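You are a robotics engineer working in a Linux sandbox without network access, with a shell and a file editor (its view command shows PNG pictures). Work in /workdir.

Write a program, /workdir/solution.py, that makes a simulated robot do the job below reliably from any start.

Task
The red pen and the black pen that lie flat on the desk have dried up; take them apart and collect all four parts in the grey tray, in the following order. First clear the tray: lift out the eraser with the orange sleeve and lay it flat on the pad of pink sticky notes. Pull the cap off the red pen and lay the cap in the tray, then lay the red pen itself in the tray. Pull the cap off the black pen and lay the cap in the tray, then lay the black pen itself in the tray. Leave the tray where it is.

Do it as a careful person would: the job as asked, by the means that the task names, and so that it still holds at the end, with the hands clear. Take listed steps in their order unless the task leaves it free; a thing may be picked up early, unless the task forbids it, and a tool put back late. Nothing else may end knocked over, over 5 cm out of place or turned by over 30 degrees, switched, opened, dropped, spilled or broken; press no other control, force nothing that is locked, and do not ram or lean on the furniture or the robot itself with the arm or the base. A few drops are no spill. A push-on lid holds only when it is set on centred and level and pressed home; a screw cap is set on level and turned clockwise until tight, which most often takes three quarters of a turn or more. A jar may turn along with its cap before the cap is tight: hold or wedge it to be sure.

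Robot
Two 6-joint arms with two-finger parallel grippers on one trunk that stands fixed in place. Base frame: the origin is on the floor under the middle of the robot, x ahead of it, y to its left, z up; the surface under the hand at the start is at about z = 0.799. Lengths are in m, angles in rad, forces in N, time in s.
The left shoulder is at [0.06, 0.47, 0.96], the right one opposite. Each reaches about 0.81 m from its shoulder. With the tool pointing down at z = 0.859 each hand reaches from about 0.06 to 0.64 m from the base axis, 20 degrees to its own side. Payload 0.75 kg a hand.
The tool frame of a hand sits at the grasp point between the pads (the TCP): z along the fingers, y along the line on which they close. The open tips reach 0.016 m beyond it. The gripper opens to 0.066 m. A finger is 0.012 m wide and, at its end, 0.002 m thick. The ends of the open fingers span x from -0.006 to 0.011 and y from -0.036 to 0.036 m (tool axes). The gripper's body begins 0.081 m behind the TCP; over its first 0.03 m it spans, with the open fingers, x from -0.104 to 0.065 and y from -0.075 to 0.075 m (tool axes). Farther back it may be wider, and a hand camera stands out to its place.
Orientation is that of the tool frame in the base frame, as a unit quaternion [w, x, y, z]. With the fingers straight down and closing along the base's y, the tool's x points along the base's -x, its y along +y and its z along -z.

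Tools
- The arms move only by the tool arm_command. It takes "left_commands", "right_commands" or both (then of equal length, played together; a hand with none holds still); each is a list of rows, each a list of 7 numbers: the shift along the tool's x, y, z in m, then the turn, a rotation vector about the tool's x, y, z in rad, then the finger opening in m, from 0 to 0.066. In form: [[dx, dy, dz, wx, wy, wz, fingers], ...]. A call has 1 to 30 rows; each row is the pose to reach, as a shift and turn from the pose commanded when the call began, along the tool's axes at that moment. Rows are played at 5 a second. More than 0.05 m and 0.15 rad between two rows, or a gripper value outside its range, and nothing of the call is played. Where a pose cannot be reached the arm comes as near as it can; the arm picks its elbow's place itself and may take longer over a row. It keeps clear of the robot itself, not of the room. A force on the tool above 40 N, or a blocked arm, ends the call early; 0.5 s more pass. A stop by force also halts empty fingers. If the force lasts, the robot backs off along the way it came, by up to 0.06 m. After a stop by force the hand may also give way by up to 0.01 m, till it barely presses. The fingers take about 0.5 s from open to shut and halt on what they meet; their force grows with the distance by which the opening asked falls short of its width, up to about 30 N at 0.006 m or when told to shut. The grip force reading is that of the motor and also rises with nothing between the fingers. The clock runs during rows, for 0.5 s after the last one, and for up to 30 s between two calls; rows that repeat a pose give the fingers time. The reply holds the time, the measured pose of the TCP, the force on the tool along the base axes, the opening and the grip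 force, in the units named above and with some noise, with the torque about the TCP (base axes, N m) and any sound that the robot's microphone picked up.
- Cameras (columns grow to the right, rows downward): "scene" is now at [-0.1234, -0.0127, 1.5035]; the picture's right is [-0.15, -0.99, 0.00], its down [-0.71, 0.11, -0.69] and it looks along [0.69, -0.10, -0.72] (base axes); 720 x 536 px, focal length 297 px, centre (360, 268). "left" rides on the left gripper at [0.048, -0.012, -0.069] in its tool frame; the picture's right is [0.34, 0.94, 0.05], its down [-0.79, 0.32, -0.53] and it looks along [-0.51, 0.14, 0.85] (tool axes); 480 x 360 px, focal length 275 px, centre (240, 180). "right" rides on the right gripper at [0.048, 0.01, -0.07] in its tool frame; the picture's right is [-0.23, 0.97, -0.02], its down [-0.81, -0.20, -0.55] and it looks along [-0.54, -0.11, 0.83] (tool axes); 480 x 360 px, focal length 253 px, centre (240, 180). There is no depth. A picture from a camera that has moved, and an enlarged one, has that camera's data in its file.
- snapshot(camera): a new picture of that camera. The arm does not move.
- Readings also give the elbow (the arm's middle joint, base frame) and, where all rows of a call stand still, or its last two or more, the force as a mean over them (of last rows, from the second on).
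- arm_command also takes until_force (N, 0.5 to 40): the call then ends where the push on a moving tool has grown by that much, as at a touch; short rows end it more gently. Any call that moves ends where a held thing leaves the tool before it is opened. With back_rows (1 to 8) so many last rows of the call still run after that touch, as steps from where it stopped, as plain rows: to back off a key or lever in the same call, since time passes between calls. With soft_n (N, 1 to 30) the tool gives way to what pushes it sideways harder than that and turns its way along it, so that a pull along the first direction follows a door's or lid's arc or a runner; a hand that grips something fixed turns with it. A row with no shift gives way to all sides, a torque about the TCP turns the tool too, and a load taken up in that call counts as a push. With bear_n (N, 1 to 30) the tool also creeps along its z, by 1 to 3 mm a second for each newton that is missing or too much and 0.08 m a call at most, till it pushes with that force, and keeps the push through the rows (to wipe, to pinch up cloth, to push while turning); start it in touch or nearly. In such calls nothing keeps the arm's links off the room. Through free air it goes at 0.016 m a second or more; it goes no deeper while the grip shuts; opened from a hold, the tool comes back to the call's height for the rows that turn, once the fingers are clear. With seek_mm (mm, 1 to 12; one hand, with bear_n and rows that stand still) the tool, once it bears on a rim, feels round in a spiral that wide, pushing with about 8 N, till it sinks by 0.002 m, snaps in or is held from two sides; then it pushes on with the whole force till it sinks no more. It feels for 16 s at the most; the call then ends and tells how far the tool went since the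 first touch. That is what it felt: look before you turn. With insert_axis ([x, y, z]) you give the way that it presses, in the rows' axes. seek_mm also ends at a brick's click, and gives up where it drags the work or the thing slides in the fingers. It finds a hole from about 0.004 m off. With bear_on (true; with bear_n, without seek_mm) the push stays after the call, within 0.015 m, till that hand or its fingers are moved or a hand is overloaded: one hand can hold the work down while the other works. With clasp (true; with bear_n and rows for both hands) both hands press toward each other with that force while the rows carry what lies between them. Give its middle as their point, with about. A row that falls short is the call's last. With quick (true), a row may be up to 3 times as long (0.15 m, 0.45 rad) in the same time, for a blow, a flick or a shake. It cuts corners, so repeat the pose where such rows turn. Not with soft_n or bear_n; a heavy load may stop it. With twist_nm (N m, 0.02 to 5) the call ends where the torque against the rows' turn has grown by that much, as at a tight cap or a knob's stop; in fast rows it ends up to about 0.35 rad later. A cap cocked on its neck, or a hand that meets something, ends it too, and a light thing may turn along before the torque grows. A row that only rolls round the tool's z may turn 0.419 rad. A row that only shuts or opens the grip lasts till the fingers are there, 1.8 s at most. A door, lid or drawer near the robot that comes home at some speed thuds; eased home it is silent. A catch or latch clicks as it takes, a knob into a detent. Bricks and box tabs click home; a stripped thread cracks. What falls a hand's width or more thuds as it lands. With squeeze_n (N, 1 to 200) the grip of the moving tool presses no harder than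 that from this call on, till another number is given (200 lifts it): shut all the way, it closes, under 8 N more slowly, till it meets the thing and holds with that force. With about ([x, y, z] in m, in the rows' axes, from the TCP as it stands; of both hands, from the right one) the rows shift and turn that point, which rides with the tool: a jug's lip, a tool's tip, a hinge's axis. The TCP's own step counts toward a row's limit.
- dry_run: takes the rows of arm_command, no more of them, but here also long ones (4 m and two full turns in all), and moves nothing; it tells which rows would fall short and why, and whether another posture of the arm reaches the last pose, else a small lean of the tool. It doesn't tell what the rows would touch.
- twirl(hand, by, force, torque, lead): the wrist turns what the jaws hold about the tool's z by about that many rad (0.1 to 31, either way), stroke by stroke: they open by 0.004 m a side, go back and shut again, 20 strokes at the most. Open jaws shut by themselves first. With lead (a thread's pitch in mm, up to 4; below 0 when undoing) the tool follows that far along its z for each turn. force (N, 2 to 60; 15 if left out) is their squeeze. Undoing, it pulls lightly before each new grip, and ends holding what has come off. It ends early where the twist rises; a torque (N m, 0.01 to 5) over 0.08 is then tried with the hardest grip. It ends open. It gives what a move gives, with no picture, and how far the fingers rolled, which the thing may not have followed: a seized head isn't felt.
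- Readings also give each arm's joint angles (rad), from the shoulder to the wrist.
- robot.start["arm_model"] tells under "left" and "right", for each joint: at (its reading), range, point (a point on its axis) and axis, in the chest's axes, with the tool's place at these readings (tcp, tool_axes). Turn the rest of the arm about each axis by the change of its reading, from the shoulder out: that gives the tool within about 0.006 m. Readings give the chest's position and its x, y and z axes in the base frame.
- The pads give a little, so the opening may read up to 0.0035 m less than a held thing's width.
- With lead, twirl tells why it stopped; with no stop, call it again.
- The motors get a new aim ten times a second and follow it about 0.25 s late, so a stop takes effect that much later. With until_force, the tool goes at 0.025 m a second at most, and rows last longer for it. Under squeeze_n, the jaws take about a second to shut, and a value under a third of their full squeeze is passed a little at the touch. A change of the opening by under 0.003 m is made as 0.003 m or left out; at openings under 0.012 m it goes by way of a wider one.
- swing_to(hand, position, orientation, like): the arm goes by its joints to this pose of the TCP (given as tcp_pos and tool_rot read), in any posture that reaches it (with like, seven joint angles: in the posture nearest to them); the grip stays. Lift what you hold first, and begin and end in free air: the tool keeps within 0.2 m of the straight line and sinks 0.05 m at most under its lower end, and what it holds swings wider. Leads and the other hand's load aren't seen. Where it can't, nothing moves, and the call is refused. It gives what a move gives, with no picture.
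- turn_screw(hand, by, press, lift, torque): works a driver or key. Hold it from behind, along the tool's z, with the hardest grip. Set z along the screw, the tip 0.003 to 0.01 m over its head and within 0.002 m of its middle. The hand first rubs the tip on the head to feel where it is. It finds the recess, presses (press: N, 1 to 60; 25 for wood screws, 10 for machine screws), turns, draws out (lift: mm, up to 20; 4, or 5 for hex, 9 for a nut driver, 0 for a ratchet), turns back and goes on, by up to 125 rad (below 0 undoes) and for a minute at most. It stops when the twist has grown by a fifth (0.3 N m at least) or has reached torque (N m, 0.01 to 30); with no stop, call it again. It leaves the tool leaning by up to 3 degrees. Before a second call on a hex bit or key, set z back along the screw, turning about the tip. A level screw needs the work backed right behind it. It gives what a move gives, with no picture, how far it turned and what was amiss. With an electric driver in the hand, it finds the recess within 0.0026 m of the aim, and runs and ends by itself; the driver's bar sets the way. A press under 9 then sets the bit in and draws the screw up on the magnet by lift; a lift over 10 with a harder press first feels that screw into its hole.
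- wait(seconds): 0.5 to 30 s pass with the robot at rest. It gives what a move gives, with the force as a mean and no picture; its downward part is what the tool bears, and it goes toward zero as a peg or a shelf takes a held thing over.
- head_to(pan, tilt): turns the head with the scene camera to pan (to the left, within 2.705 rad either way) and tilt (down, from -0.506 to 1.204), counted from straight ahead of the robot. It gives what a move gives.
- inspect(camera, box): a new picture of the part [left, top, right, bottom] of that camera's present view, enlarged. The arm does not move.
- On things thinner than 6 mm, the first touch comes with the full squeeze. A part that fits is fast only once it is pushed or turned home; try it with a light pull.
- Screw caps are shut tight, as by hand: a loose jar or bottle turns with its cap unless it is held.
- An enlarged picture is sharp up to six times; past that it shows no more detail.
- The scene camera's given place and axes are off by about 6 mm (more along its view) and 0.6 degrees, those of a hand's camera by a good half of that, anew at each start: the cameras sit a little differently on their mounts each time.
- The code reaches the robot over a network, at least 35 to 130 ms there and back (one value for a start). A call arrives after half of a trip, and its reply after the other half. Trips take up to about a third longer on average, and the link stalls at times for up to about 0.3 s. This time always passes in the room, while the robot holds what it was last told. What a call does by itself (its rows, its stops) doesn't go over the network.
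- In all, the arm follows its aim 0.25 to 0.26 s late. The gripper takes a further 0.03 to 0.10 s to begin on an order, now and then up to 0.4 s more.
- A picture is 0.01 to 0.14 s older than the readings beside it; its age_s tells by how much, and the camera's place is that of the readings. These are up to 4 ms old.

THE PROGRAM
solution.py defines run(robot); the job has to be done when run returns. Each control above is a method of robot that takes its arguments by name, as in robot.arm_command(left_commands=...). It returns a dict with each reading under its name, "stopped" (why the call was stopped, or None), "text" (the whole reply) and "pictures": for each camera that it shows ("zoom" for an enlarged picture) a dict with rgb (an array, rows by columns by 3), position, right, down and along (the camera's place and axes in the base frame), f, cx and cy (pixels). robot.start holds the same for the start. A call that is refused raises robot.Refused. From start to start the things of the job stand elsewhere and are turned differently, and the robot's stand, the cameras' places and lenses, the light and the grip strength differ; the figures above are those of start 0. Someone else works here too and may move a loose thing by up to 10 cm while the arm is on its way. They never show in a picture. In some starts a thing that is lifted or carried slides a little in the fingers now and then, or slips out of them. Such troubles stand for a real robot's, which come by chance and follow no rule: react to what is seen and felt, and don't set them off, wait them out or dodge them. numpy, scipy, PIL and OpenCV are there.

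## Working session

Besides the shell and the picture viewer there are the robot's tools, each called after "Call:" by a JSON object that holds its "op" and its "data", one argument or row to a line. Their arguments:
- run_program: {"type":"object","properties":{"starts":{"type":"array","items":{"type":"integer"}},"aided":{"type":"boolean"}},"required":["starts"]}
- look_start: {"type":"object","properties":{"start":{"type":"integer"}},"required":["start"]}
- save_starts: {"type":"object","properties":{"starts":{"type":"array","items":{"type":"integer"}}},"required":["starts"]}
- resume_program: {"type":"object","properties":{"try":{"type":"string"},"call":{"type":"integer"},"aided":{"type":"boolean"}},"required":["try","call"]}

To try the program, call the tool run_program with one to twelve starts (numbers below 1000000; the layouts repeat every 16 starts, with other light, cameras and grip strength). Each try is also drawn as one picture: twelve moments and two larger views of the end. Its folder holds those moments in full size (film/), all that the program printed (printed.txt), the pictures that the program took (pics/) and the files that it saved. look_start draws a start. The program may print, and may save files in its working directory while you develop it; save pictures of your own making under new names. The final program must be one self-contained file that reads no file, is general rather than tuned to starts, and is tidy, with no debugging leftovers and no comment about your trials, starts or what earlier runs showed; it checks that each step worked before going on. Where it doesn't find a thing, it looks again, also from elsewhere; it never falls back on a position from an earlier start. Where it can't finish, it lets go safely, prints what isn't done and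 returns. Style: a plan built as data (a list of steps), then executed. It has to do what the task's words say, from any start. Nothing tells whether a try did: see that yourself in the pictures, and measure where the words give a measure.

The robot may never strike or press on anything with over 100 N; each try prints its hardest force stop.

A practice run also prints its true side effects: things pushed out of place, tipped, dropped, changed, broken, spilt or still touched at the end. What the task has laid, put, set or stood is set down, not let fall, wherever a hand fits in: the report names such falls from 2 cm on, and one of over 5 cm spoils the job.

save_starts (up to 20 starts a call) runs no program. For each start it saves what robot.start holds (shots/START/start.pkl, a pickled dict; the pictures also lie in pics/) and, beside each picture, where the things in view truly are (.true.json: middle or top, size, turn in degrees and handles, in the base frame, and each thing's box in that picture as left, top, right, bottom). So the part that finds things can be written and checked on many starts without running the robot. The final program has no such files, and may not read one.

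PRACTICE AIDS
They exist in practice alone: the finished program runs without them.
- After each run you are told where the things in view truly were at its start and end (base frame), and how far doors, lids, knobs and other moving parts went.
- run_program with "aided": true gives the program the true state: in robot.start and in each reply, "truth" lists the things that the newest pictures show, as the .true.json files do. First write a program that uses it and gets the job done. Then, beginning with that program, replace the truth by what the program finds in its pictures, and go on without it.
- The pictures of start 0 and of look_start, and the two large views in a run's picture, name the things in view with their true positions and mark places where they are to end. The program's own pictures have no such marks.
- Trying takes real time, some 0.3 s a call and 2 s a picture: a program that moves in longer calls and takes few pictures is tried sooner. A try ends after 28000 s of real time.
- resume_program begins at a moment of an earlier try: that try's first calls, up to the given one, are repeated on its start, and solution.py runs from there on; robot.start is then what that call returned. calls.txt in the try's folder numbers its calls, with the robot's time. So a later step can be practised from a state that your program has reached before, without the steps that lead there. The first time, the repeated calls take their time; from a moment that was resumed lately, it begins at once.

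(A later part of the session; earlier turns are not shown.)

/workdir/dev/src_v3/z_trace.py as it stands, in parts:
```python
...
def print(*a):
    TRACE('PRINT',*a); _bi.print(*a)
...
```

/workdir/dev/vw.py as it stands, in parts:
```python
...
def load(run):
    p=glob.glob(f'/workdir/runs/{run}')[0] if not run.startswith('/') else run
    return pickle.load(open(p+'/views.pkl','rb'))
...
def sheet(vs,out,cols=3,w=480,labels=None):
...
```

```bash
cd /workdir && cat src/c_arm.py
```

```text
# ---------------------------------------------------------------- arms

FINGERS_DOWN = np.diag([-1.0, 1.0, -1.0])


def tool_axes(poses):
    """A hand's pose is x, y, z of its fingertips, then heading, sideways tilt and lean. The
    fingers point along the heading by the lean, with the hand's camera underneath."""
    return Rotation.from_euler("ZXY", poses[..., 3:] * [1, 1, -1]).as_matrix() @ FINGERS_DOWN


def shifted(pose, ahead=0.0, up=0.0):
    return pose + [*(ahead * direction(pose[3])), up, 0, 0, 0]


def finger_points(opening, side, lengths):
    """Corners of a finger's cross sections at these lengths back from its tip, tool frame."""
    return np.array([(x, side * (opening / 2 + y), TIP[2] - back) for back in lengths
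                     for x in (0.007 + 0.1 * back, -0.003 - 0.1 * back)
                     for y in (0, 0.002 + 0.8 * min(back, 0.048))])


class Link:
    """The robot, with its latest readings."""

    def __init__(self, robot):
        self.robot = robot
        self.readings = robot.start

    def call(self, control, **arguments):
        reply = getattr(self.robot, control)(**arguments)
        if "left_tcp_pos" in reply:
            self.readings = reply
        TRACE_CALL(control, arguments, reply)
        return reply


class Arm:
    SLACK = np.array([0.002, 0.02, 0.0065])     # by how much waist, shoulder and elbow stop short
    FRICTION = np.array([[-2.6, -1.7], [4.5, 2.1]])     # torques that lower and that raise shoulder and elbow
    SAG = 0.02                                  # by how much the tool droops under its command

    def __init__(self, link, name, last_at):
        self.link, self.name, self.last_at = link, name, last_at
        model = link.robot.start["arm_model"][name]
        shoulder, elbow, wrist = np.array(model["point"])[[1, 3, 5]]
        self.shoulder = shoulder + link.readings["chest position"]
        self.side = np.sign(shoulder[1])
        self.upper, self.fore = np.linalg.norm(elbow - shoulder), np.linalg.norm(wrist - elbow)
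        self.hand = np.linalg.norm(model["tcp"] - wrist)
        self.lowest = np.arcsin((elbow - shoulder)[2] / self.upper) + model["at"][1] - model["range"][1][1]
        self.least_spare = 0.008                            # reach that is to be left; grows where it fails
        self.slack = np.zeros(3)
        self.opening = WIDE_OPEN
        self.mount = np.zeros(3)                            # true less given place of its camera
        self.offset, self.twist = np.zeros(3), np.eye(3)    # from the read pose to the true one
        self.load = None

    @property
    def width(self):
        return self.link.readings[self.name + "_width"]

    def read_frame(self):
        w, x, y, z = self.link.readings[self.name + "_tool_rot"]
        return np.array(self.link.readings[self.name + "_tcp_pos"]), Rotation.from_quat([x, y, z, w]).as_matrix()

    def frame(self):
        tcp, axes = self.read_frame()
        return tcp + self.offset, axes @ self.twist

    @property
    def pose(self):
        tcp, axes = self.frame()
        return np.r_[tcp + axes @ TIP, Rotation.from_matrix(axes @ FINGERS_DOWN).as_euler("ZXY") * [1, 1, -1]]

    def to_read(self, poses):
        """TCP and tool axes as they read when the hand truly is at these poses."""
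        axes = tool_axes(poses)
        return poses[..., :3] - axes @ TIP - self.offset, axes @ self.twist.T

    def joints(self, tcp, axes):
        """Waist, shoulder and elbow angles (upward positive), and the reach that is left."""
        wrist = tcp - self.hand * axes[..., 2] - self.shoulder
        span = np.linalg.norm(wrist, axis=-1)
        near, far = (np.arccos(np.clip((a * a + span * span - b * b) / (2 * a * span), -1, 1))
                     for a, b in ((self.upper, self.fore), (self.fore, self.upper)))
        angles = [np.arctan2(wrist[..., 1], wrist[..., 0]), np.arcsin(wrist[..., 2] / span) + near, -near - far]
        return np.stack(angles, axis=-1), self.upper + self.fore - span

    def efforts(self):
        """How hard shoulder and elbow strain upward, by the force reading: at 1 and -1 they begin to move."""
        waist, lift, fold = self.joints(*self.read_frame())[0]
        force = np.array(self.link.readings[self.name + "_contact_force"])
        slopes = np.array([lift, lift + fold])
        upper, fore = [self.upper, self.fore] * (force[:2] @ direction(waist) * np.sin(slopes) - force[2] * np.cos(slopes))
        return 2 * ([upper + fore, fore] - self.FRICTION[0]) / np.ptp(self.FRICTION, axis=0) - 1

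    def strain(self, poses):
        """Cost of poses for a stretched arm or a straight wrist; infinite where they can't be had."""
        tcp, axes = self.to_read(poses)
        angles, spare = self.joints(tcp, axes)
        waist, slope = angles[:, 0], angles[:, 1] + angles[:, 2]
        outward, across = spin(axes[:, :2, 2], -waist).T
        bend = np.hypot(np.maximum(outward * np.sin(slope) - axes[:, 2, 2] * np.cos(slope), 0), across)
        possible = ((spare > self.least_spare) & (spare < 0.4) & (angles[:, 1] > self.lowest + 0.04)
                    & (bend > 0.2) & (np.abs(poses[:, 3] - waist) < 1.9))
        return np.where(possible, 3 * ramp(spare, 0.035, 0.008) ** 2 + ramp(bend, 0.4, 0.2), np.inf)

    def rows(self, goal, pace):
        """Rows that ease the hand to a pose, leading each joint by its slack."""
        start = self.pose
        way = goal - start
        count = int(np.clip(np.ceil(max(np.linalg.norm(way[:3]) / pace, np.linalg.norm(way[3:]) / 0.07)), 1, 28))
        shares = np.linspace(0, 1, count + 1)[:, None]
        tcps, frames = self.to_read(start + way * (shares - 0.06 * np.sin(2 * np.pi * shares)))
        angles = self.joints(tcps, frames)[0]

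        def hinges(waist):
            return np.array([UP, *[[np.sin(waist), -np.cos(waist), 0]] * 2])

        felt = np.clip(self.efforts() + [[-0.15], [0.15]], -1, 1) * self.SLACK[1:]
        self.slack = np.r_[self.slack[0], np.clip(self.slack[1:], *felt)]
        commanded = turn((self.slack + [0, self.SAG, 0]) @ hinges(angles[0, 0])) @ frames[0]
        before, rows = self.slack, [np.zeros(6)]
        for tcp, axes, (waist, lift, _), step in zip(tcps[1:], frames[1:], angles[1:], np.diff(angles, axis=0)):
            self.slack = np.clip(self.slack + self.SLACK * step / 0.002, -self.SLACK, self.SLACK)
            elbow = self.shoulder + self.upper * np.r_[np.cos(lift) * direction(waist), np.sin(lift)]
            leads = (self.slack - before)[:, None] * hinges(waist)
            shift = tcp - tcps[0] + np.cross(leads, tcp - [self.shoulder, self.shoulder, elbow]).sum(axis=0)
            row = np.r_[shift @ commanded, rotvec_of(frames[0].T @ turn(leads.sum(axis=0)) @ axes)]
            stride = row - rows[-1]
            rows.append(rows[-1] + stride / max(1, np.linalg.norm(stride[:3]) / 0.048,
                                                np.linalg.norm(stride[3:]) / 0.14))
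        return [[*row.tolist(), self.opening] for row in rows[1:]]

    def rows_back(self, step, count):
        """Rows that draw the hand straight back along its heading."""
        back = at_height(-direction(self.pose[3]), 0.0) @ self.read_frame()[1]
        return [[*(back * step * (row + 1)).tolist(), 0.0, 0.0, 0.0, self.opening] for row in range(count)]

    def command(self, rows):
        reply = self.link.call("arm_command", **{self.name + "_commands": rows})
        self.check_load()
        return reply

    def move(self, goal, pace=0.02):
        self.command(self.rows(goal, pace))
        TRACE("  move", self.name, goal[:3] * 1000, np.degrees(goal[3:]), "err", (self.pose - goal)[:3] * 1000, np.degrees((self.pose - goal)[3:]), self.link.readings[self.name + "_contact_force"], self.efforts() * 10, self.width)

    def go(self, goal, within=0.004, pace=0.02):
        """Move to a pose and correct until the fingertips are there."""
        for _ in range(5):
            self.move(goal, pace)
            miss = self.pose - goal
            if np.linalg.norm(miss[:3]) < within and np.abs(miss[3:]).max() < 0.06:
                return
        if np.linalg.norm(miss[:3]) > within + 0.006 or np.abs(miss[3:]).max() > 0.15:
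            if self.joints(*self.to_read(goal))[1] < self.least_spare + 0.01:
                self.least_spare += 0.006
            raise Setback(f"the {self.name} hand did not get where it was sent")

    def come_over(self, pose, height):
        """Bring the fingertips to this height over a pose, steeply at the last."""
        if np.linalg.norm(self.pose[:2] - pose[:2]) > 0.035:
            self.move(shifted(pose, -0.01, max(self.pose[2] - pose[2] - 0.01, 0.038)), 0.015)
        self.go(shifted(pose, up=height), 0.003, 0.01)

    def rise(self, z):
        """Bring the fingertips straight up to at least this height."""
        goal = np.r_[self.pose[:2], z, self.pose[3:]]
        for _ in range(3):
            if self.pose[2] < z - 0.005:
                self.move(goal, 0.012)

    def sink(self, goal, touch):
        """Lower the hand in small steps, to the pose's height or, with touch, until it rests
        lightly on what is there. Gives how far above that height it ended."""
        lag = 0.0
        for _ in range(20):
            height = self.pose[2] - goal[2]
            resting = lag > np.clip(0.7 * height, 0.0014, 0.01) and self.efforts()[0] < -1.05
            if resting or height < (-0.006 if touch else 0.0008):
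                break
            step = np.clip(height - 0.001, 0.002, 0.004) if touch else min(height, 0.004)
            astray = height > 0.005 and np.linalg.norm(self.pose[:2] - goal[:2]) > 0.003
            self.move(shifted(goal, up=height - step) if astray and not lag else shifted(self.pose, up=-step))
            sunk = height - (self.pose[2] - goal[2])
            lag = lag + step - sunk if sunk < 0.4 * step else 0.0
        return self.pose[2] - goal[2]

    def lift_off(self):
        """Raise the fingertips just clear of what they touch."""
        z = self.pose[2]
        for _ in range(8):
            if self.pose[2] < z + 0.0012:
                self.move(shifted(self.pose, up=0.0012))

    def learn_height(self, error):
        """The fingertips touch a surface while they seem to be this far above it."""
        self.mount = self.mount + error * UP @ self.frame()[1]
        self.offset = self.offset - error * UP

    def set_fingers(self, opening):
        """Move the fingers, after easing off whatever their tips may bear on."""
        rows = self.rows(shifted(self.pose, up=0.0005), 0.01)
        self.opening = float(min(opening, WIDE_OPEN))
        for _ in range(3):
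            rows += [rows[0][:6] + [self.opening]] * 3
            if not self.command(rows)["stopped"]:
                break
            rows = [[0.0] * 6 + [self.opening]]

    def check_load(self):
        """Keep track of where the load is, and notice when it has left the fingers."""
        load = self.load
        if load:
            self.last_at[load.name] = self.pose[:2] - load.along * direction(self.pose[3] - load.skew)
            if self.width < 0.5 * load.width:
                self.load = None
                raise Setback(f"the {load.name} slipped out of the {self.name} hand")

    def view(self, picture):
        """A picture of the hand's camera, placed by the hand's true pose, the fingers left out."""
        view = View(picture)
        (read_tcp, read_axes), (tcp, axes) = self.read_frame(), self.frame()
        view.position = tcp + axes @ ((view.position - read_tcp) @ read_axes + self.mount)
        view.axes = axes @ read_axes.T @ view.axes
        for side in (-1, 1):
            view.clear *= 1 - view.cover(tcp + finger_points(self.width, side, (0, 0.048, 0.085)) @ axes.T)
        view.clear = cv2.erode(view.clear, np.ones((13, 13), np.uint8))
        return view

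    def snapshot(self):
        return self.link.call("snapshot", camera=self.name)["pictures"][self.name]

    def locate(self, desk_map, degrees=6):
        """Correct the hand's pose by what its camera sees of the desk. Gives that view, or None
        if the desk was not recognised in it."""
        view = self.view(self.snapshot())
        tcp, axes = self.frame()
        change = desk_map.align(view, tcp, degrees)
        TRACE_VIEW(self.name, view, self, raw=True)
        if change is None:
            return None
        self.twist = self.read_frame()[1].T @ turn(change[:3]) @ axes
        self.offset = self.offset + change[3:]
        return view.moved(tcp, change)
```

```bash
cd /workdir && cat src/d_plan.py; cat dev/x3.py; cat src/z_trace.py
```

```text
# ---------------------------------------------------------------- choosing grasps and places

LEANS = np.radians([15, 25, 32, 37, 42, 47])
PULL_LEANS = np.radians([36, 41])
PULL_GRIPS = {"barrel": -0.039, "cap": 0.045}   # along the capped pen, from its middle
PULL_STROKE = 0.065
OPEN_BY = 0.018         # fingers wider than the thing, to take it
RELEASE_BY = 0.007      # and to let go of it
CLEAR = 0.0025          # fingertips over the tray's floor or the pad, which they would drag along
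TRAY_LAYOUT = {         # across and along the tray, from its middle
    "red barrel": (0.009, 0), "black barrel": (-0.012, 0), "red cap": (0.02, -0.04), "black cap": (-0.022, 0.04)}


@dataclass(frozen=True)
class Hold:
    """How a thing sits in a hand: where along its axis, the hand's heading against that axis,
    the hand's lean, and the width between the fingers."""
    name: str
    along: float
    skew: float
    lean: float
    width: float

    def poses(self, rests, tilt=0.0, up=0.0):
        """Hand poses for the thing resting at (x, y, z, yaw)."""
        return np.column_stack([rests[:, :2] + self.along * direction(rests[:, 3]), rests[:, 2] + up,
                                wrap(rests[:, 3] + self.skew), np.tile([tilt, self.lean], (len(rests), 1))])


@dataclass(frozen=True)
class Route:
    cost: float
    arm: Arm
    hold: Hold
    take: np.ndarray
    leave: np.ndarray
    rest: np.ndarray


def rest_of(thing):
    return np.array([[*thing.xy, thing.z, thing.yaw]])


def gap(points, thing):
    """Free space between points and a thing; of the tray only the walls count."""
    beside = thing.distance(points[..., :2])
    if thing.kind == "tray":
        beside = np.abs(beside + TRAY_WALL / 2) - TRAY_WALL / 2
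    return np.maximum(beside, points[..., 2] - thing.top)


def hand_cost(arm, poses, opening, others, desk_z):
    """Cost of hand poses: strain, lean, tilt, and nearness of fingers or camera to other things."""
    cost = arm.strain(poses) + 12 * poses[:, 4] ** 2 + 8 * (poses[:, 5] - 0.5) ** 2
    live = np.isfinite(cost)
    if not live.any():
        return cost
    fingers = np.vstack([finger_points(opening, side, np.linspace(0, 0.048, 13)) for side in (-1, 1)])
    body = np.vstack([combinations([0.07], (-0.03, 0, 0.03), [-0.076]), combinations([0.025], (-0.075, 0.075), [-0.078])])
    points = poses[live, None, :3] + (np.vstack([fingers, body]) - TIP) @ tool_axes(poses[live]).transpose(0, 2, 1)
    margin = np.r_[np.full(len(fingers), 0.004), np.full(len(body), 0.008)]
    crowding = ramp(points[:, len(fingers):, 2].min(axis=1) - desk_z, 0.02, 0.005) * 10
    for thing in others:
        short = np.maximum(margin + 0.003 * (thing.kind == "tray") - gap(points, thing), 0).max(axis=1) / 0.004
        crowding += short ** 2 * (0.7 if thing.kind in PEN_KINDS and thing.z == desk_z else 2)
    cost[live] += crowding
    return cost


def rest_cost(name, rests, others, room):
    """Cost of resting places (x, y, z, yaw) that leave less than this room around the thing."""
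    shape = SHAPES[kind_of(name)]
    along = np.linspace(-0.5, 0.5, 11)[:, None] * (shape.length - shape.width)
    points = at_height(rests[:, None, :2] + along * direction(rests[:, None, 3]), rests[:, 2:3] - 1)
    cost = np.zeros(len(rests))
    for thing in others:
        free = gap(points, thing).min(axis=1) - shape.width / 2
        cost += 4 * np.maximum(1 - free / room, 0) ** 2
        if thing.kind == "tray":
            cost[free < 0.003] = np.inf
    return cost


def tilts_for(name):
    """Round things may be rolled about their axis; the eraser has to stay nearly flat."""
    return np.radians([0, -6, 6, -12, 12] if name == "eraser" else [0, -9, 9, -18, 18])


def holds_for(thing):
    skews = np.radians([0, -8, 8, -16, 16]) if thing.kind == "eraser" else [0.0]
    for (rank, along), half_turn, skew, lean in itertools.product(
            enumerate(thing.shape.grips), (0, np.pi), skews, LEANS):
        yield Hold(thing.name, along, half_turn + skew, lean, 2 * thing.half[1]), 0.3 * rank + 30 * skew ** 2


def best_leave(arm, hold, take, places, others, desk_z):
    """The best way for a hand to bring what it holds to one of the places (rests, costs)."""
    rests, costs = places
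    options = list(itertools.product(tilts_for(hold.name), (0, 0.004, 0.009)))
    poses = np.vstack([hold.poses(rests, tilt, CLEAR + up + abs(np.sin(tilt)) * (hold.width + RELEASE_BY) / 2)
                       for tilt, up in options])
    cost = np.concatenate([costs + 250 * up for _, up in options])
    cost += hand_cost(arm, poses, hold.width + RELEASE_BY, others, desk_z) + 0.2 * np.abs(poses[:, 3] - take[3])
    for index in np.argsort(cost)[:200]:
        if np.isfinite(cost[index]) and np.isfinite(arm.strain(np.linspace(take, poses[index], 9)[2:-1])).all():
            return Route(cost[index], arm, hold, take, poses[index], rests[index % len(rests)])
    return None


def best_route(arms, thing, places, others, desk_z):
    """The best way for one of the arms to take a thing and bring it to one of the places."""
    takes = []
    for arm, (hold, dislike) in itertools.product(arms, holds_for(thing)):
        poses = np.vstack([hold.poses(rest_of(thing), tilt) for tilt in tilts_for(thing.name)])
        poses[:, 2] += np.abs(np.sin(poses[:, 4])) * (hold.width + OPEN_BY) / 2
        cost = dislike + hand_cost(arm, poses, hold.width + OPEN_BY, others, desk_z)
        cost += 20 * ((poses[:, 2] - thing.z) / thing.shape.height) ** 2
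        takes.append((cost.min(), arm, hold, poses[cost.argmin()]))
    best = None
    for cost, arm, hold, take in sorted(takes, key=lambda entry: entry[0]):
        if cost >= (best.cost if best else np.inf):
            break
        route = best_leave(arm, hold, take, places, others, desk_z)
        if route and (best is None or cost + route.cost < best.cost):
            best = replace(route, cost=cost + route.cost)
    return best


def best_pull(arms, colour, rests, others, desk_z):
    """For places of a capped pen: the cost of pulling it apart there, and for each place
    which arm takes which part how."""
    options, costs = [], []
    for pair, lean in itertools.product(itertools.permutations(arms), PULL_LEANS):
        roles = [(arm, Hold(f"{colour} {part}", along, np.pi * (along > 0), lean, SHAPES[part].width))
                 for arm, (part, along) in zip(pair, PULL_GRIPS.items())]
        cost = 0
        for arm, hold in roles:
            poses = hold.poses(rests)
            drawn = replace(hold, along=hold.along + np.sign(hold.along) * PULL_STROKE).poses(rests, up=0.012)
            cost += hand_cost(arm, poses, hold.width + OPEN_BY, others, desk_z) + 2 * arm.strain(poses)
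            cost += 0.3 * hand_cost(arm, drawn, hold.width, others, desk_z)
        options.append(roles)
        costs.append(cost)
    return np.min(costs, axis=0), [options[i] for i in np.argmin(costs, axis=0)]


def usable(rests, costs, count):
    order = np.argsort(costs)[:count]
    order = order[np.isfinite(costs[order])]
    return rests[order], costs[order]


def pad_places(pad):
    yaws = np.arange(24) * np.pi / 12
    return combinations([pad.xy[0]], [pad.xy[1]], [pad.floor], pad.yaw + yaws), 0.3 * np.abs(np.cos(2 * yaws))


def tray_places(name, tray, slant, others):
    """Places in the tray. The barrels go side by side and aslant, which leaves the most room
    at their ends, and the caps into the two corners that this leaves free."""
    away = wrap(tray.yaw + np.pi / 2, np.pi)
    yaw = away + np.pi / 2 - slant * 0.33
    wishes = {part: Thing(part, tray.xy + spin(np.array([x, slant * y]), away), yaw, tray.floor)
              for part, (x, y) in TRAY_LAYOUT.items()}
    wish = wishes.pop(name)
    for thing in others:
        if tray.distance(thing.xy) < 0:
            wishes.pop(thing.name, None)
    if wish.kind == "barrel":
        spots = combinations(np.arange(-0.021, 0.022, 0.003), [0], np.arange(72) * np.pi / 36)
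    else:
        spots = combinations(np.arange(-0.024, 0.025, 0.004), np.arange(-0.04, 0.041, 0.01), np.arange(24) * np.pi / 12)
    rests = np.column_stack([at_height(tray.xy + spin(spots[:, :2], away), tray.floor), yaw + spots[:, 2]])
    costs = 80 * np.hypot(np.linalg.norm(rests[:, :2] - wish.xy, axis=1), wrap(spots[:, 2], np.pi) * wish.half[0])
    return usable(rests, costs + rest_cost(name, rests, [*others, *wishes.values()], 0.01), 400)
TRIALS=[('plain',14,200),('plain',200,14),('plain',14,200),('plain',200,14),('cant',14,200),('press',14,200),('cant',14,14),('press',14,14),('plain',14,14),('steep',14,200),('high',14,200)]
def tension(job,o):
    A=[];b=[]; d=direction(job.arms[0].pose[3])
    for a,s in zip(job.arms,(1,-1)):
        r=a.pose[:3]-a.shoulder
        A.append([s*np.cross(r,np.r_[d,0])[2],s*np.cross(r,np.r_[-d[1],d[0],0])[2]])
        b.append((np.cross(a.read_frame()[0]-a.shoulder,o[a.name+'_contact_force'])+o[a.name+'_wrist_torque'])[2])
    return np.array(b)/np.array(A)[:,0]
def trial(job,mode,barrel,cap):
    L,R=job.arms
    if mode=='press':
        job.move_both({a:a.rows(shifted(a.pose,up=-0.014),0.05) for a in job.arms})
    else:
      for _ in range(3):
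        if min(arm.pose[2] for arm in job.arms) < job.desk_z + 0.006:
            job.move_both({arm: arm.rows(shifted(arm.pose, up=job.desk_z + 0.01 - arm.pose[2]), 0.05) for arm in job.arms})
    if mode=='cant':
        job.link.call('arm_command',**{a.name+'_commands':[[0,0,0,*(a.read_frame()[1].T@UP*s*0.05*i),0] for i in (1,2,3)] for a,s in zip(job.arms,(1,-1))})
    s=np.linalg.norm(L.pose[:2]-R.pose[:2]); l0=np.array([L.pose[5],R.pose[5]]); hist=[]
    for a in (barrel,cap): TRACE_VIEW('before',a.view(a.snapshot()),a)
    for _ in range(30):
        o=job.link.call('arm_command',**{cap.name+'_commands':cap.rows_back(0.0015,2)})
        ap=np.linalg.norm(L.pose[:2]-R.pose[:2])-s; pop='pop' in o['text']
        hist.append([tension(job,o).mean(),np.degrees(np.array([L.pose[5],R.pose[5]])-l0).mean()*10,ap*1000])
        if pop or ap>0.006 or o['stopped']: break
    TRACE('X',mode,pop,len(hist),'max',np.max(hist,axis=0),'last',np.array(hist)[-3:].ravel(),'grips',[o[a.name+'_gripper_force'] for a in (barrel,cap)],barrel.width,cap.width)
    for a in (barrel,cap): TRACE_VIEW('after',a.view(a.snapshot()),a)
    if not pop:
        job.link.call('arm_command',**{cap.name+'_commands':cap.rows_back(-0.003,max(len(hist)-3,1))})
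    return pop
def _run(robot):
    job=Job(robot); job.prepare(); colour='black'
    for mode,sb,sc in TRIALS:
        job.survey(); pen=job.things.get(colour+' pen')
        if np.linalg.norm(pen.xy-[0.4,-0.02])>0.05 or abs(wrap(pen.yaw+np.pi/2))>0.25:
            job.transfer(pen.name,job.route(pen.name,(np.array([[0.4,-0.01,job.desk_z,-np.pi/2]]),np.zeros(1))))
            job.survey(); pen=job.things.get(colour+' pen')
        (cost,),(roles,)=best_pull(job.arms,colour,rest_of(pen),job.others(pen.name),job.desk_z)
        if mode=='steep': roles[0]=(roles[0][0],replace(roles[0][1],lean=np.radians(46)))
        if mode=='high': roles[0]=(roles[0][0],replace(roles[0][1],along=-0.056))
        job.doubted=[pen]; ok=False
        try:
            for (arm,hold),sq in zip(roles,(sb,sc)):
                job.link.call('arm_command',squeeze_n=sq,**{arm.name+'_commands':[[0]*6+[arm.opening]]})
                job.grasp(arm,hold,hold.poses(rest_of(pen))[0],pen)
            TRACE('X ----',sb,sc)
            ok=trial(job,mode,roles[0][0],roles[1][0])
        except Setback as e: TRACE('X',e)
        job.let_go()
        if ok: break


import pickle as _pk, builtins as _bi
np.set_printoptions(precision=1, suppress=True, linewidth=250, legacy='1.25')
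_log=open('trace.txt','w'); _views=[]; _n=[0]; _calls=[]
def TRACE(*a):
    _bi.print(f'[{_n[0]}]',*[round(float(x),3) if isinstance(x,(float,np.floating)) else x for x in a],file=_log,flush=True)
def print(*a):
    TRACE('PRINT',*a); _bi.print(*a)
def TRACE_CALL(c,k,o):
    _n[0]+=1
    _calls.append((c,k,{a:b for a,b in o.items() if a!='pictures'}))
    extra=[l for l in o['text'].split('\n') if not l.startswith(('t:','left_','right_','chest','head pan','left joints','right joints','taken')) and 'times;' not in l and 'stops so far' not in l]
    if extra or o.get('stopped'): TRACE('NOTE',c,o.get('stopped'),[e for e in extra if e!=o.get('stopped')])
def TRACE_VIEW(tag,v,arm,**more):
    _views.append(dict(n=_n[0],tag=tag,rgb=cv2.imencode('.png',v.rgb.astype(np.uint8))[1],position=v.position,axes=v.axes,f=v.f,centre=v.centre,clear=np.packbits(v.clear>0.5),
        pose=arm and arm.pose,frame=arm and arm.frame(),width=arm and arm.width,load=arm and arm.load and vars(arm.load),**more))
_run=run
def run(robot):
    _calls.append(('start',{},{a:b for a,b in robot.start.items() if a!='pictures'}))
    try: _run(robot)
    finally: _pk.dump(_views,open('views.pkl','wb')); _pk.dump(_calls,open('log.pkl','wb'))
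```

```bash
cd /workdir && cat src/b_see.py
```

```text
# ---------------------------------------------------------------- geometry

def turn(rotvec):
    return Rotation.from_rotvec(rotvec).as_matrix()


def rotvec_of(matrix):
    return Rotation.from_matrix(matrix).as_rotvec()


def wrap(angle, period=2 * np.pi):
    return (angle + period / 2) % period - period / 2


def direction(angle):
    return np.stack([np.cos(angle), np.sin(angle)], axis=-1)


def spin(xy, angle):
    """Turn plane points about the origin; points and angles broadcast."""
    x, y, c, s = xy[..., 0], xy[..., 1], np.cos(angle), np.sin(angle)
    return np.stack([c * x - s * y, s * x + c * y], axis=-1)


def at_height(xy, z):
    xy = np.asarray(xy, float)
    return np.concatenate([xy, np.broadcast_to(z, xy.shape[:-1])[..., None]], axis=-1)


def combinations(*values):
    return np.array(list(itertools.product(*values)), float)


def ramp(value, zero, one):
    return np.clip((value - zero) / (one - zero), 0, 1)


def blur(image, sigma):
    return cv2.GaussianBlur(image, (0, 0), sigma)


# ---------------------------------------------------------------- things

@dataclass(frozen=True)
class Shape:
    """Usual size of a kind of thing, and the boxes of its colour by which it is known."""
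    length: float
    width: float
    height: float
    boxes: tuple        # (from, to along the axis, width, low and high outline, ends that show)
    spread: float       # share by which the size may differ
    grips: tuple = ()   # places along the axis where it may be taken, the best first


SHAPES = {
    "tray": Shape(0.150, 0.100, 0.022, ((-0.075, 0.075, 0.100, 0.004, 0.022, (-1, 1)),), 0.07),
    "pad": Shape(0.076, 0.076, 0.010, ((-0.038, 0.038, 0.076, 0, 0.010, (-1, 1)),), 0.13),
    "eraser": Shape(0.062, 0.022, 0.012, ((-0.0275, 0.01, 0.0215, 0.0115, 0.0115, (-1, 1)),), 0.14,
                    (-0.003, -0.009, 0.006)),
    "cap": Shape(0.046, 0.012, 0.012, ((-0.023, 0.023, 0.0115, 0.004, 0.008, (-1, 1)),), 0.06,
                 (0.0,)),
    "barrel": Shape(0.130, 0.008, 0.008, ((-0.065, -0.057, 0.007, 0.003, 0.005, (-1, 1)),
                                          (-0.032, 0.059, 0.005, 0.003, 0.005, (-1, 1))), 0.06,
                    (0.0, -0.015, 0.015)),
    "pen": Shape(0.140, 0.012, 0.012, ((-0.070, -0.062, 0.007, 0.003, 0.005, (-1,)),
                                       (-0.037, 0.020, 0.005, 0.004, 0.006, ()),
                                       (0.024, 0.070, 0.0115, 0.004, 0.008, (1,))), 0.06,
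                 (0.005,)),
}
PEN_KINDS = {"pen", "cap", "barrel"}


@dataclass(frozen=True)
class Thing:
    """A thing as it lies: its middle, the direction of its long axis and what height it lies on."""
    name: str
    xy: np.ndarray
    yaw: float
    z: float
    scale: float = 1.0
    score: float = 0.0

    @property
    def kind(self):
        return kind_of(self.name)

    @property
    def shape(self):
        return SHAPES[self.kind]

    @property
    def half(self):
        return np.array([self.shape.length, self.shape.width]) * self.scale / 2

    @property
    def top(self):
        return self.z + self.shape.height * self.scale

    @property
    def floor(self):
        """Height at which other things lie on or in it."""
        return self.z + TRAY_FLOOR if self.kind == "tray" else self.top

    def local(self, xy):
        return spin(xy - self.xy, -self.yaw)

    def distance(self, xy):
        """How far plane points lie outside its outline; below zero inside."""
        beyond = np.abs(self.local(xy)) - self.half
        return np.linalg.norm(np.maximum(beyond, 0), axis=-1) + np.minimum(beyond.max(axis=-1), 0)

    def corners(self, heights, margin=0.0):
        xy = self.xy + spin(combinations((-1, 1), (-1, 1)) * (self.half + margin), self.yaw)
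        return np.vstack([at_height(xy, z) for z in heights])

    def axis(self, count=9):
        return self.xy + np.linspace(-1, 1, count)[:, None] * self.half[0] * direction(self.yaw)


def kind_of(name):
    return name.split()[-1]


def colour_of(name):
    return {"tray": "grey", "pad": "pink", "eraser": "orange"}.get(name, name.split()[0])


# ---------------------------------------------------------------- pictures

class View:
    """A picture with its pinhole camera."""

    def __init__(self, picture):
        self.rgb = np.asarray(picture["rgb"], np.float32)
        self.position = np.array(picture["position"], float)
        self.axes = turn(rotvec_of(np.column_stack([picture[k] for k in ("right", "down", "along")])))
        self.f = picture["f"]
        self.centre = np.array([picture["cx"], picture["cy"]]) - 0.5
        self.clear = np.ones(self.rgb.shape[:2], np.float32)    # zero where fingers are in the way

    def moved(self, pivot, change):
        """The same picture, its camera turned about a pivot and shifted."""
        other, rotation = copy(self), turn(change[:3])
        other.position, other.axes = pivot + rotation @ (self.position - pivot) + change[3:], rotation @ self.axes
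        return other

    def project(self, points):
        seen = (points - self.position) @ self.axes
        return self.centre + self.f * seen[..., :2] / np.maximum(seen[..., 2:], 1e-3)

    def on_plane(self, pixels, z):
        rays = at_height((pixels - self.centre) / self.f, 1.0) @ self.axes.T
        return self.position[:2] + rays[:, :2] * (z - self.position[2]) / np.minimum(rays[:, 2:], -1e-3)

    def sample(self, image, points):
        """Values of an image of this view at a table of points in space; zero outside of it."""
        pixels = self.project(points).clip(-9999, 9999).astype(np.float32)
        parts = [pixels[i:i + 20000] for i in range(0, len(pixels), 20000)]
        return np.concatenate([cv2.remap(image, part, None, cv2.INTER_LINEAR) for part in parts])

    @cached_property
    def brightness(self):
        return np.log(self.rgb[..., 0] + self.rgb[..., 1] + 20)

    @cached_property
    def wood(self):
        """One on bare desk, zero elsewhere."""
        r, g, b = cv2.split(blur(self.rgb, 1.2) + 1)
        mask = ((b < 0.6 * g) & (g > 0.48 * r) & (g < 1.05 * r)).astype(np.uint8)
        mask = cv2.morphologyEx(mask, cv2.MORPH_CLOSE, np.ones((5, 5), np.uint8))
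        mask = cv2.morphologyEx(mask, cv2.MORPH_OPEN, np.ones((9, 9), np.uint8))
        return cv2.erode(mask, np.ones((7, 7), np.uint8)) * self.clear

    @cached_property
    def colours(self):
        """How much each pixel looks like each colour, judged against the desk in the same light."""
        rgb = blur(self.rgb, 0.8)
        bare = rgb[self.wood > 0]
        desk = np.median(bare if len(bare) > 500 else rgb.reshape(-1, 3), axis=0) + 1
        gain = np.float32([1 / desk[0], 0.7 / desk[1], 0.7 / desk[1]])
        r, g, b = cv2.split(rgb * gain + 0.04)
        green, blue = g / r, b / g
        desk_blue = float(desk[2] * gain[2] + 0.04) / 0.74
        pale = ramp(blue, desk_blue + 0.15, desk_blue + 0.35)
        dull_red = ramp(green, 0.88, 0.76) * ramp(blue, 0.6, 0.72) * ramp(r, 0.4, 0.55) * ramp(r, 1.25, 1.05)
        red = np.maximum(ramp(green, 0.63, 0.48), dull_red)
        return {
            "not wood": pale,
            "dull red": dull_red * ramp(green, 0.45, 0.55),
            "red": red,
            "black": ramp(green, 0.64, 0.74) * pale * ramp(g, 0.75, 0.5) * (1 - red),
            "orange": ramp(green, 0.68, 0.6) * ramp(green, 0.32, 0.4) * ramp(blue, 0.7, 0.55) * ramp(r, 0.6, 0.9),
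            "grey": ramp(green, 0.8, 0.9) * pale * ramp(g, 0.35, 0.5),
            "pink": ramp(green, 0.88, 0.82) * ramp(green, 0.45, 0.55) * pale * ramp(b, 0.25, 0.45),
        }

    def cover(self, points):
        """One where the hull of points in space shows, zero elsewhere."""
        pixels = self.project(points).clip(-5000, 5000).round().astype(np.int32)
        return cv2.fillConvexPoly(np.zeros_like(self.clear), cv2.convexHull(pixels), 1)

    def colour_map(self, name, known):
        """The map of a thing's colour, without those known things that could be taken for a pen or its parts."""
        colour = self.colours[colour_of(name)]
        for thing in known if kind_of(name) in PEN_KINDS else ():
            if thing.kind in PEN_KINDS:
                colour = colour - self.cover(thing.corners([(thing.z + thing.top) / 2]))
            elif thing.kind == "eraser":
                colour = colour - self.cover(thing.corners([thing.z, thing.top], 0.002))
            elif thing.kind == "pad":
                colour = colour - self.cover(thing.corners([thing.z, thing.top], 0.004)) * self.colours["dull red"]
        return np.maximum(colour, 0)


def outline(shape):
    """Points on the edges of a shape's boxes: x, y, outward normal, low, high, which edge."""
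    rows = []
    for index, (first, last, width, low, high, ends) in enumerate(shape.boxes):
        for side in (-1, 1):
            count = int(np.clip((last - first) / 0.005, 2, 10))
            rows += [(x, side * width / 2, 0, side, low, high, index)
                     for x in np.linspace(first, last, 2 * count + 1)[1::2]]
        for end in ends:
            rows += [(last if end > 0 else first, y, end, 0, low, high, index)
                     for y in np.linspace(-0.3, 0.3, 4 if width < 0.03 else 8) * width]
    return np.array(rows)


def edge_contrast(view, colour, shape, poses, z, depths):
    """For poses (x, y, yaw, scale): colour inside less colour outside at each outline point,
    and whether the view shows that point."""
    edges = outline(shape)
    yaw = poses[:, 2:3]
    xy = poses[:, None, :2] + spin(edges[:, :2] * poses[:, None, 3:], yaw)
    normal = spin(edges[:, 2:4], yaw)
    far_side = np.sum(normal * (xy - view.position[:2]), axis=-1) > 0
    height = z + np.where(far_side, edges[:, 5], edges[:, 4])
    contrast = 0
    for depth in depths:
        contrast += view.sample(colour, at_height(xy - depth * normal, height))
        contrast -= view.sample(colour, at_height(xy + depth * normal, height))
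    shown = view.sample(view.clear, at_height(xy + max(depths) * normal, height)) > 0.99
    return contrast / len(depths) * shown, shown


def find(view, name, z, allowed, known):
    """The best match for a thing lying at height z, with its middle where allowed(xy) holds."""
    shape, colour = SHAPES[kind_of(name)], view.colour_map(name, known)
    step = float(np.clip(shape.width / 8, 0.002, 0.008))
    rows, columns = np.nonzero(colour * view.clear > 0.6)
    cells = view.on_plane(np.column_stack([columns, rows]), z + shape.height / 2)
    if not len(cells) or not allowed(cells).any():
        return None
    cells = np.unique(np.round(cells[allowed(cells)] / step), axis=0)
    if not shape.grips:     # the middle of the tray or the pad may be covered
        cells = np.unique((cells[:, None] + combinations((-2, 0, 2), (-2, 0, 2))).reshape(-1, 2), axis=0)
    cells = cells * step

    def rate(poses, depths):
        return edge_contrast(view, colour, shape, poses, z, depths)[0].mean(axis=1)

    # Cells amid a patch of the colour that is much larger than the thing are no candidates.
    ring = cells[:, None] + direction(np.arange(12) * np.pi / 6) * (1.1 * shape.width + 0.005)
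    crowding = view.sample(colour, at_height(ring, z)).mean(axis=1)
    cells = cells[np.argsort(crowding)[:900]]
    yaws = np.arange(0, 2 * np.pi, 2.5 * step / shape.length)
    scores = np.array([rate(np.column_stack([cells, np.tile([yaw, 1.0], (len(cells), 1))]), [1.2 * step])
                       for yaw in yaws])
    moves = combinations(*[(0, -1, 1)] * 4) * [1, 1, 2 / shape.length, 2 / shape.length]
    best = None
    for _ in range(4):
        turned, cell = np.unravel_index(scores.argmax(), scores.shape)
        pose = np.array([*cells[cell], yaws[turned], 1.0])
        scores[np.ix_(np.abs(wrap(yaws - pose[2])) < 0.5,
                      np.linalg.norm(cells - pose[:2], axis=1) < 5 * step)] = -1
        for size in np.geomspace(0.7 * step, 0.0002, 14):
            poses = pose + moves * size
            poses[:, 3] = poses[:, 3].clip(1 - shape.spread, 1 + shape.spread)
            pose = poses[rate(poses, np.array([0.5, 1, 1.5, 2.2]) * max(size, 0.001)).argmax()]
        contrast = edge_contrast(view, colour, shape, pose[None], z, [0.002])[0][0]
        lopsided = np.abs(contrast @ outline(shape)[:, 2:4]).sum() / len(contrast)
        score = float(contrast.mean() - lopsided / 2)
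        if allowed(pose[None, :2])[0] and (best is None or score > best.score):
            best = Thing(name, pose[:2], float(wrap(pose[2])), z, float(pose[3]), score)
    return bare_end_first(view, best) if best and name == "eraser" else best


def displacement(view, thing, known, heading):
    """By how much a view shows a thing off its place, across a heading; None if it is not there."""
    shifts = spin(combinations((0, -0.004, 0.004), np.arange(-0.016, 0.0161, 0.0005)), heading)
    poses = np.column_stack([thing.xy + shifts, np.tile([thing.yaw, thing.scale], (len(shifts), 1))])
    scores = 0
    for colour in (view.colour_map(thing.name, known), view.colours["not wood"]):
        contrast, shown = edge_contrast(view, colour, thing.shape, poses, thing.z, (0.0015, 0.003, 0.004))
        scores = np.maximum(scores, contrast.mean(axis=1) / np.maximum(shown.mean(axis=1), 0.2))
    side = direction(heading + np.pi / 2)
    TRACE("still there?", thing.name, scores.max(), shown.mean(), spin(shifts[scores.argmax()], -heading) * 1000)
    TRACE_VIEW("check", view, None, thing=vars(thing))
    return side * (shifts[scores.argmax()] @ side) if scores.max() > 0.25 else None


def bare_end_first(view, eraser):
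    """The sleeve fits either way round; the white rubber that sticks out of it decides."""
    first, last = eraser.shape.boxes[0][:2]
    other_way = replace(eraser, xy=eraser.xy + (first + last) * eraser.scale * direction(eraser.yaw),
                        yaw=wrap(eraser.yaw + np.pi))

    def whiteness(guess):
        spots = np.array([combinations(np.linspace(0.018, 0.027, 5), (-y, y)) for y in (0.008, 0.014)])
        inside, beside = view.sample(blur(view.rgb[..., 1], 1.0),
                                     at_height(guess.xy + spin(spots * guess.scale, guess.yaw), guess.top))
        return np.mean(inside - beside)

    return max((eraser, other_way), key=whiteness)


def mount_error(pictures, opening):
    """Shift of a hand camera from its given place, in tool axes, told by where it sees the
    open fingertips. The pictures are (view, tcp, tool axes) before different backgrounds."""
    cell = 0.0002
    xs, ys = np.arange(-0.03, 0.025, cell), np.arange(-0.062, 0.062, cell)
    plane = at_height(np.stack(np.meshgrid(xs, ys, indexing="ij"), axis=-1), TIP[2])
    image = np.max([view.sample(view.brightness, tcp + plane @ axes.T) for view, tcp, axes in pictures], axis=0)
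    view, tcp, axes = pictures[0]
    camera = (view.position - tcp) @ axes
    corners = []
    for side in (-1, 1):
        slant = (opening / 2 - side * camera[1]) / (camera[0] + 0.008)
        rim = np.array([(-0.018, 0.008 * slant), (-0.01, 0), (0, 0), (-0.0028, 0.008)]) * [1, side]
        tips = combinations(*[np.arange(-0.011, 0.011, cell)] * 2) + [TIP[0], side * opening / 2]
        contrast = np.zeros(len(tips))
        for a, b in zip(rim, rim[1:]):
            outward = spin((b - a) / np.linalg.norm(b - a), -side * np.pi / 2)
            for share, sign in itertools.product(np.linspace(0.1, 0.9, 6), (-1, 1)):
                points = tips + a + share * (b - a) + sign * 0.0004 * outward
                contrast += sign * map_coordinates(image, ((points - [xs[0], ys[0]]) / cell).T, order=1)
        corners.append(tips[contrast.argmax()])
    stretch = opening / (corners[1][1] - corners[0][1])
    error = TIP - (at_height(np.mean(corners, axis=0), TIP[2]) - camera) * stretch - camera
    return error if np.linalg.norm(error) < 0.012 else np.zeros(3)


def grain(brightness, mask, size):
    """Pattern of a top view at one size of detail, freed from shading."""
    def local_mean(image, sigma):
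        return blur(image * mask, sigma) / (blur(mask, sigma) + 1e-4)
    detail = local_mean(brightness, size) - local_mean(brightness, 3 * size)
    return detail / np.sqrt(local_mean(detail ** 2, 6 * size) + 0.008 ** 2) * mask


class DeskMap:
    """Top view of the desk's grain, in cells of a millimetre."""
    CORNER = np.array([0.1, -0.7])
    CELL = 0.001
    DETAIL = (5, 5, 2.5, 1.3)

    def __init__(self, view, z):
        self.z = z
        cells = np.stack(np.meshgrid(np.arange(950), np.arange(1400), indexing="ij"), axis=-1)
        self.points = at_height(self.CORNER + cells * self.CELL, z).astype(np.float32)
        self.bare = (view.sample(view.wood, self.points) > 0.99).astype(np.float32)
        brightness = view.sample(view.brightness, self.points)
        self.grain = {size: grain(brightness, self.bare, size) for size in set(self.DETAIL)}

    def bare_share(self, xy, reach):
        low, high = (np.maximum((xy + sign * reach - self.CORNER) / self.CELL, 0).astype(int) for sign in (-1, 1))
        return self.bare[low[0]:high[0], low[1]:high[1]].mean()

    def patch(self, view, size, count):
        """Rays of a view that meet bare desk, in the camera's axes, and the grain they see."""
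        middle = (view.position[:2] + 0.15 * view.axes[:2, 2] - self.CORNER) / self.CELL
        window = tuple(slice(max(int(m) - 300, 0), int(m) + 300) for m in middle)
        points = self.points[window]
        rays = points - view.position
        footprint = np.sum(rays ** 2, axis=-1) / (view.position[2] - self.z) / view.f
        mask = (view.sample(view.wood, points) > 0.99) * (footprint < 0.0016 * max(size, 2)) * self.bare[window]
        usable = mask > 0
        if usable.sum() < 1500:
            return None
        pattern = grain(view.sample(blur(view.brightness, 1.0), points), mask, size)
        weight = np.cumsum(1 / footprint[usable])
        chosen = np.searchsorted(weight, np.linspace(0, weight[-1], count, endpoint=False))
        return rays[usable][chosen] @ view.axes, pattern[usable][chosen]

    def fit(self, view, pivot, guesses):
        """From the best of these guesses, the change (turn about the pivot, shift) that makes a
        view's grain meet the map's, coarse to fine. Gives their likeness and the change."""
        def expected(change):
            other = view.moved(pivot, change)
            world = rays @ other.axes.T
            hits = other.position[:2] + world[:, :2] * (self.z - other.position[2]) / np.minimum(world[:, 2:], -1e-4)
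            return map_coordinates(self.grain[size], ((hits - self.CORNER) / self.CELL).T, order=1)

        def likeness(change):
            other = expected(change)
            return seen @ other / np.sqrt((seen @ seen) * (other @ other) + 1e-6)

        def slopes(change):
            return np.column_stack([(expected(change + step) - expected(change - step)) / (2 * step.sum())
                                    for step in np.diag(unit / 5)])

        def refined(change):
            return least_squares(lambda c: expected(c) - seen, change, slopes, x_scale=unit,
                                 loss="soft_l1", f_scale=0.7, max_nfev=20).x

        unit = np.array([0.01] * 3 + [0.002] * 3)
        best = np.mean(guesses, axis=0)
        for size in self.DETAIL:
            patch = self.patch(view.moved(pivot, best), size, 1500 if len(guesses) > 1 else 5000)
            if patch is None:
                return 0.0, best
            rays, seen = patch
            best = max(map(refined, sorted(guesses, key=likeness)[-5:]), key=likeness)
            if np.linalg.norm(best[:3]) > 0.22 or np.linalg.norm(best[3:]) > 0.045:
                return 0.0, best
            guesses = [best]
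        return likeness(best), best

    def align(self, view, pivot, degrees):
        """The change that puts a view in its true place, or None where nothing fits."""
        turns = combinations(*[np.radians(np.arange(-degrees, degrees + 1, 2))] * 3, [0], [0], [0])
        fits = []
        for shift in [np.zeros(3), *np.eye(3)[::-1], *-np.eye(3)[::-1]]:
            likeness, change = self.fit(view, pivot, turns + np.r_[0, 0, 0, 0.014 * shift])
            if likeness > 0.3:
                fits += [(likeness, change), self.fit(view, pivot, [change])]
                if fits[-1][0] > 0.7:
                    break
        likeness, change = max(fits, key=lambda fit: fit[0], default=(0.0, None))
        TRACE("align", round(likeness, 2), fits and np.degrees(change[:3]), fits and change[3:] * 1000, len(fits))
        return change if likeness > 0.45 else None
```

```bash
cd /workdir && ls && ls runs 2>/dev/null | tail -3; cat dev/t.sh; cat dev/rep.py; cat dev/ed.py; cat dev/vw.py; grep -h "X " $(ls -d */024* 2>/dev/null)/trace.txt 2>/dev/null | head -30
```

```text
build.py
dev
pics
runs
shots
solution.py
src
start0
tr.py
023_start57
023_start96
024_start18
t () 
{ 
    awk -F'[][]' -v a=$2 -v b=$3 '$2>=a && $2<=b' runs/$1/trace.txt | grep -v "spot\|overhang" | cut -c1-175;
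    echo
}
import sys,re,glob,numpy as np
for d in sorted(sum([glob.glob('/workdir/runs/'+a+'*') for a in sys.argv[1:]],[])):
    L=open(d+'/trace.txt').read().splitlines(); print('==',d.split('/')[-1]); last=None; pulls=[]; downs=[]; al=[]; grips=[]
    for i,l in enumerate(L):
        n=l.split(']')[0][1:]
        if 'spot tray (' in l:
            v=np.array([float(x) for x in re.findall(r'-?[\d.]+',l.split('array')[1])])
            if v[-1]>0.6:
                if last is not None and np.linalg.norm(v[:2]-last)>2.5: print('  tray moved',n,(v[:2]-last).round())
                last=v[:2]
        elif 'PRINT' in l or 'HIDDEN' in l or 'align failed' in l or ('NOTE' in l and 'pop' not in l): print('  ',l.replace('(the readings are from after the stop); the commanded pose is now the measured one','')[:150])
        elif 'pop' in l:
            p=[x for x in L[max(i-2,0):i] if '] pull ' in x]
            pulls.append(re.findall(r'\[[^\]]*\]',p[-1])[-1]+' slid '+p[-1].split()[2] if p else '-')
        elif 'set down' in l: downs.append(round(float(re.search(r'set down [a-z ]+ (-?[\d.]+)',l)[1])))
        elif '] align ' in l: al.append(float(l.split()[2]))
        elif 'grasped' in l: grips.append(l.split(') ')[1].split()[1])
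    print('   grip',grips[:1],'pulls',pulls,'downs',downs,'align min',min(al) if al else None)
def sub(p,a,b,c=1):
    s=open(p).read(); assert a in s,(p,a); open(p,'w').write(s.replace(a,b,c))
def between(p,a,b,new):
    s=open(p).read(); i=s.index(a); j=s.index(b,i) if b else len(s); open(p,'w').write(s[:i]+new+s[j:])
A,B,C,D,E,Z=['/workdir/src/'+n+'.py' for n in 'a_head b_see c_arm d_plan e_job z_trace'.split()]
import sys,pickle,cv2,numpy as np,glob
def load(run):
    p=glob.glob(f'/workdir/runs/{run}')[0] if not run.startswith('/') else run
    return pickle.load(open(p+'/views.pkl','rb'))
def img(v): return cv2.imdecode(v['rgb'],1)
def sheet(vs,out,cols=3,w=480,labels=None):
    ims=[]
    for i,v in enumerate(vs):
        im=v if isinstance(v,np.ndarray) else img(v)
        im=cv2.resize(im,(w,int(w*0.75)),interpolation=cv2.INTER_AREA)
        t=labels[i] if labels else ('' if isinstance(v,np.ndarray) else f"{v['n']} {v['tag']}")
        cv2.putText(im,t,(4,16),0,0.55,(255,255,255),1,cv2.LINE_AA); ims.append(im)
    while len(ims)%cols: ims.append(ims[0]*0)
    cv2.imwrite(out,np.vstack([np.hstack(ims[i:i+cols]) for i in range(0,len(ims),cols)])[...,::-1])
if __name__=='__main__':
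    vs=load(sys.argv[1])
    if len(sys.argv)==2: print([(v['n'],v['tag']) for v in vs])
    else:
        cols,w=int(sys.argv[2]),int(sys.argv[3]); sel=sys.argv[4:]
        sheet([v for v in vs if str(v['n']) in sel or v['tag'] in sel],'/workdir/pics/v.png',cols,w)
[78] X ---- 14 200
[99] X plain False 17 max [18.  21.3  9.2] last [18.  21.   0.2 17.7 21.3  2.2 13.3 20.9  9.2] grips [21.4, 24.0] 0.007 0.012
[156] X ---- 200 14
[173] X plain False 14 max [11.7 15.1  8.5] last [11.7 14.9  1.8 11.5 14.9  5.8 11.1 15.1  8.5] grips [24.0, 13.0] 0.007 0.012
[231] X ---- 14 200
[251] X plain False 17 max [19.4 20.6 13.7] last [17.5 20.4  0.5 19.4 20.4  2.1 12.7 20.6 13.7] grips [12.8, 24.0] 0.007 0.012
[305] X ---- 200 14
[321] X plain False 13 max [11.3 14.4  7.7] last [11.1 13.6  1.3 11.3 14.4  3.1 10.9 13.6  7.7] grips [24.3, 12.7] 0.007 0.012
[378] X ---- 14 200
[394] X cant False 11 max [7.8 9.7 6.9] last [7.8 9.7 0.4 6.2 9.7 2.8 6.5 9.4 6.9] grips [12.4, 24.4] 0.008 0.012
[450] X ---- 14 200
[470] X press True 17 max [18.7 16.2 17.4] last [17.5 14.9  0.5 18.7 16.2  1.  12.1 12.  17.4] grips [20.9, 23.8] 0.007 0.012
```

```bash
cd /workdir && python3 dev/vw.py '024*' | tr -d "'" | cut -c1-1500; python3 - <<'E'
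import sys; sys.path.insert(0,'dev')
from vw import *
vs=[v for v in load('024*') if v['tag'] in('before','after')]
print([(v['n'],v['tag']) for v in vs])
sheet(vs[8:12],'pics/v.png',2,720)
E
```

```text
[(7, zoom), (9, left), (12, right), (14, zoom), (15, zoom), (16, zoom), (17, zoom), (18, zoom), (21, right), (21, check), (23, check), (30, held), (33, right), (41, down), (46, zoom), (47, zoom), (48, zoom), (49, zoom), (50, zoom), (54, left), (54, check), (57, check), (64, held), (68, right), (68, check), (70, check), (78, held), (81, before), (82, before), (100, after), (101, after), (122, zoom), (123, zoom), (124, zoom), (125, zoom), (126, zoom), (130, left), (130, check), (133, check), (141, held), (145, right), (145, check), (147, check), (156, held), (158, before), (159, before), (174, after), (175, after), (195, zoom), (196, zoom), (197, zoom), (198, zoom), (199, zoom), (203, left), (203, check), (206, check), (215, held), (219, right), (219, check), (222, check), (231, held), (233, before), (234, before), (252, after), (253, after), (271, zoom), (272, zoom), (273, zoom), (274, zoom), (275, zoom), (279, left), (279, check), (282, check), (290, held), (294, right), (294, check), (296, check), (305, held), (307, before), (308, before), (322, after), (323, after), (345, zoom), (346, zoom), (347, zoom), (348, zoom), (349, zoom), (353, left), (353, check), (356, check), (364, held), (368, right), (368, check), (371, check), (378, held), (382, before), (383, before), (395, after), (396, after), (416, zoom), (417, zoom), (418, zoom), (419, zoom), (420, zoom), (424, left), (424, check), (427, check), (435, held), (439, right), (439, check), (442, check), (450, held), (452, bef
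[(81, 'before'), (82, 'before'), (100, 'after'), (101, 'after'), (158, 'before'), (159, 'before'), (174, 'after'), (175, 'after'), (233, 'before'), (234, 'before'), (252, 'after'), (253, 'after'), (307, 'before'), (308, 'before'), (322, 'after'), (323, 'after'), (382, 'before'), (383, 'before'), (395, 'after'), (396, 'after'), (452, 'before'), (453, 'before'), (471, 'after'), (472, 'after')]
```

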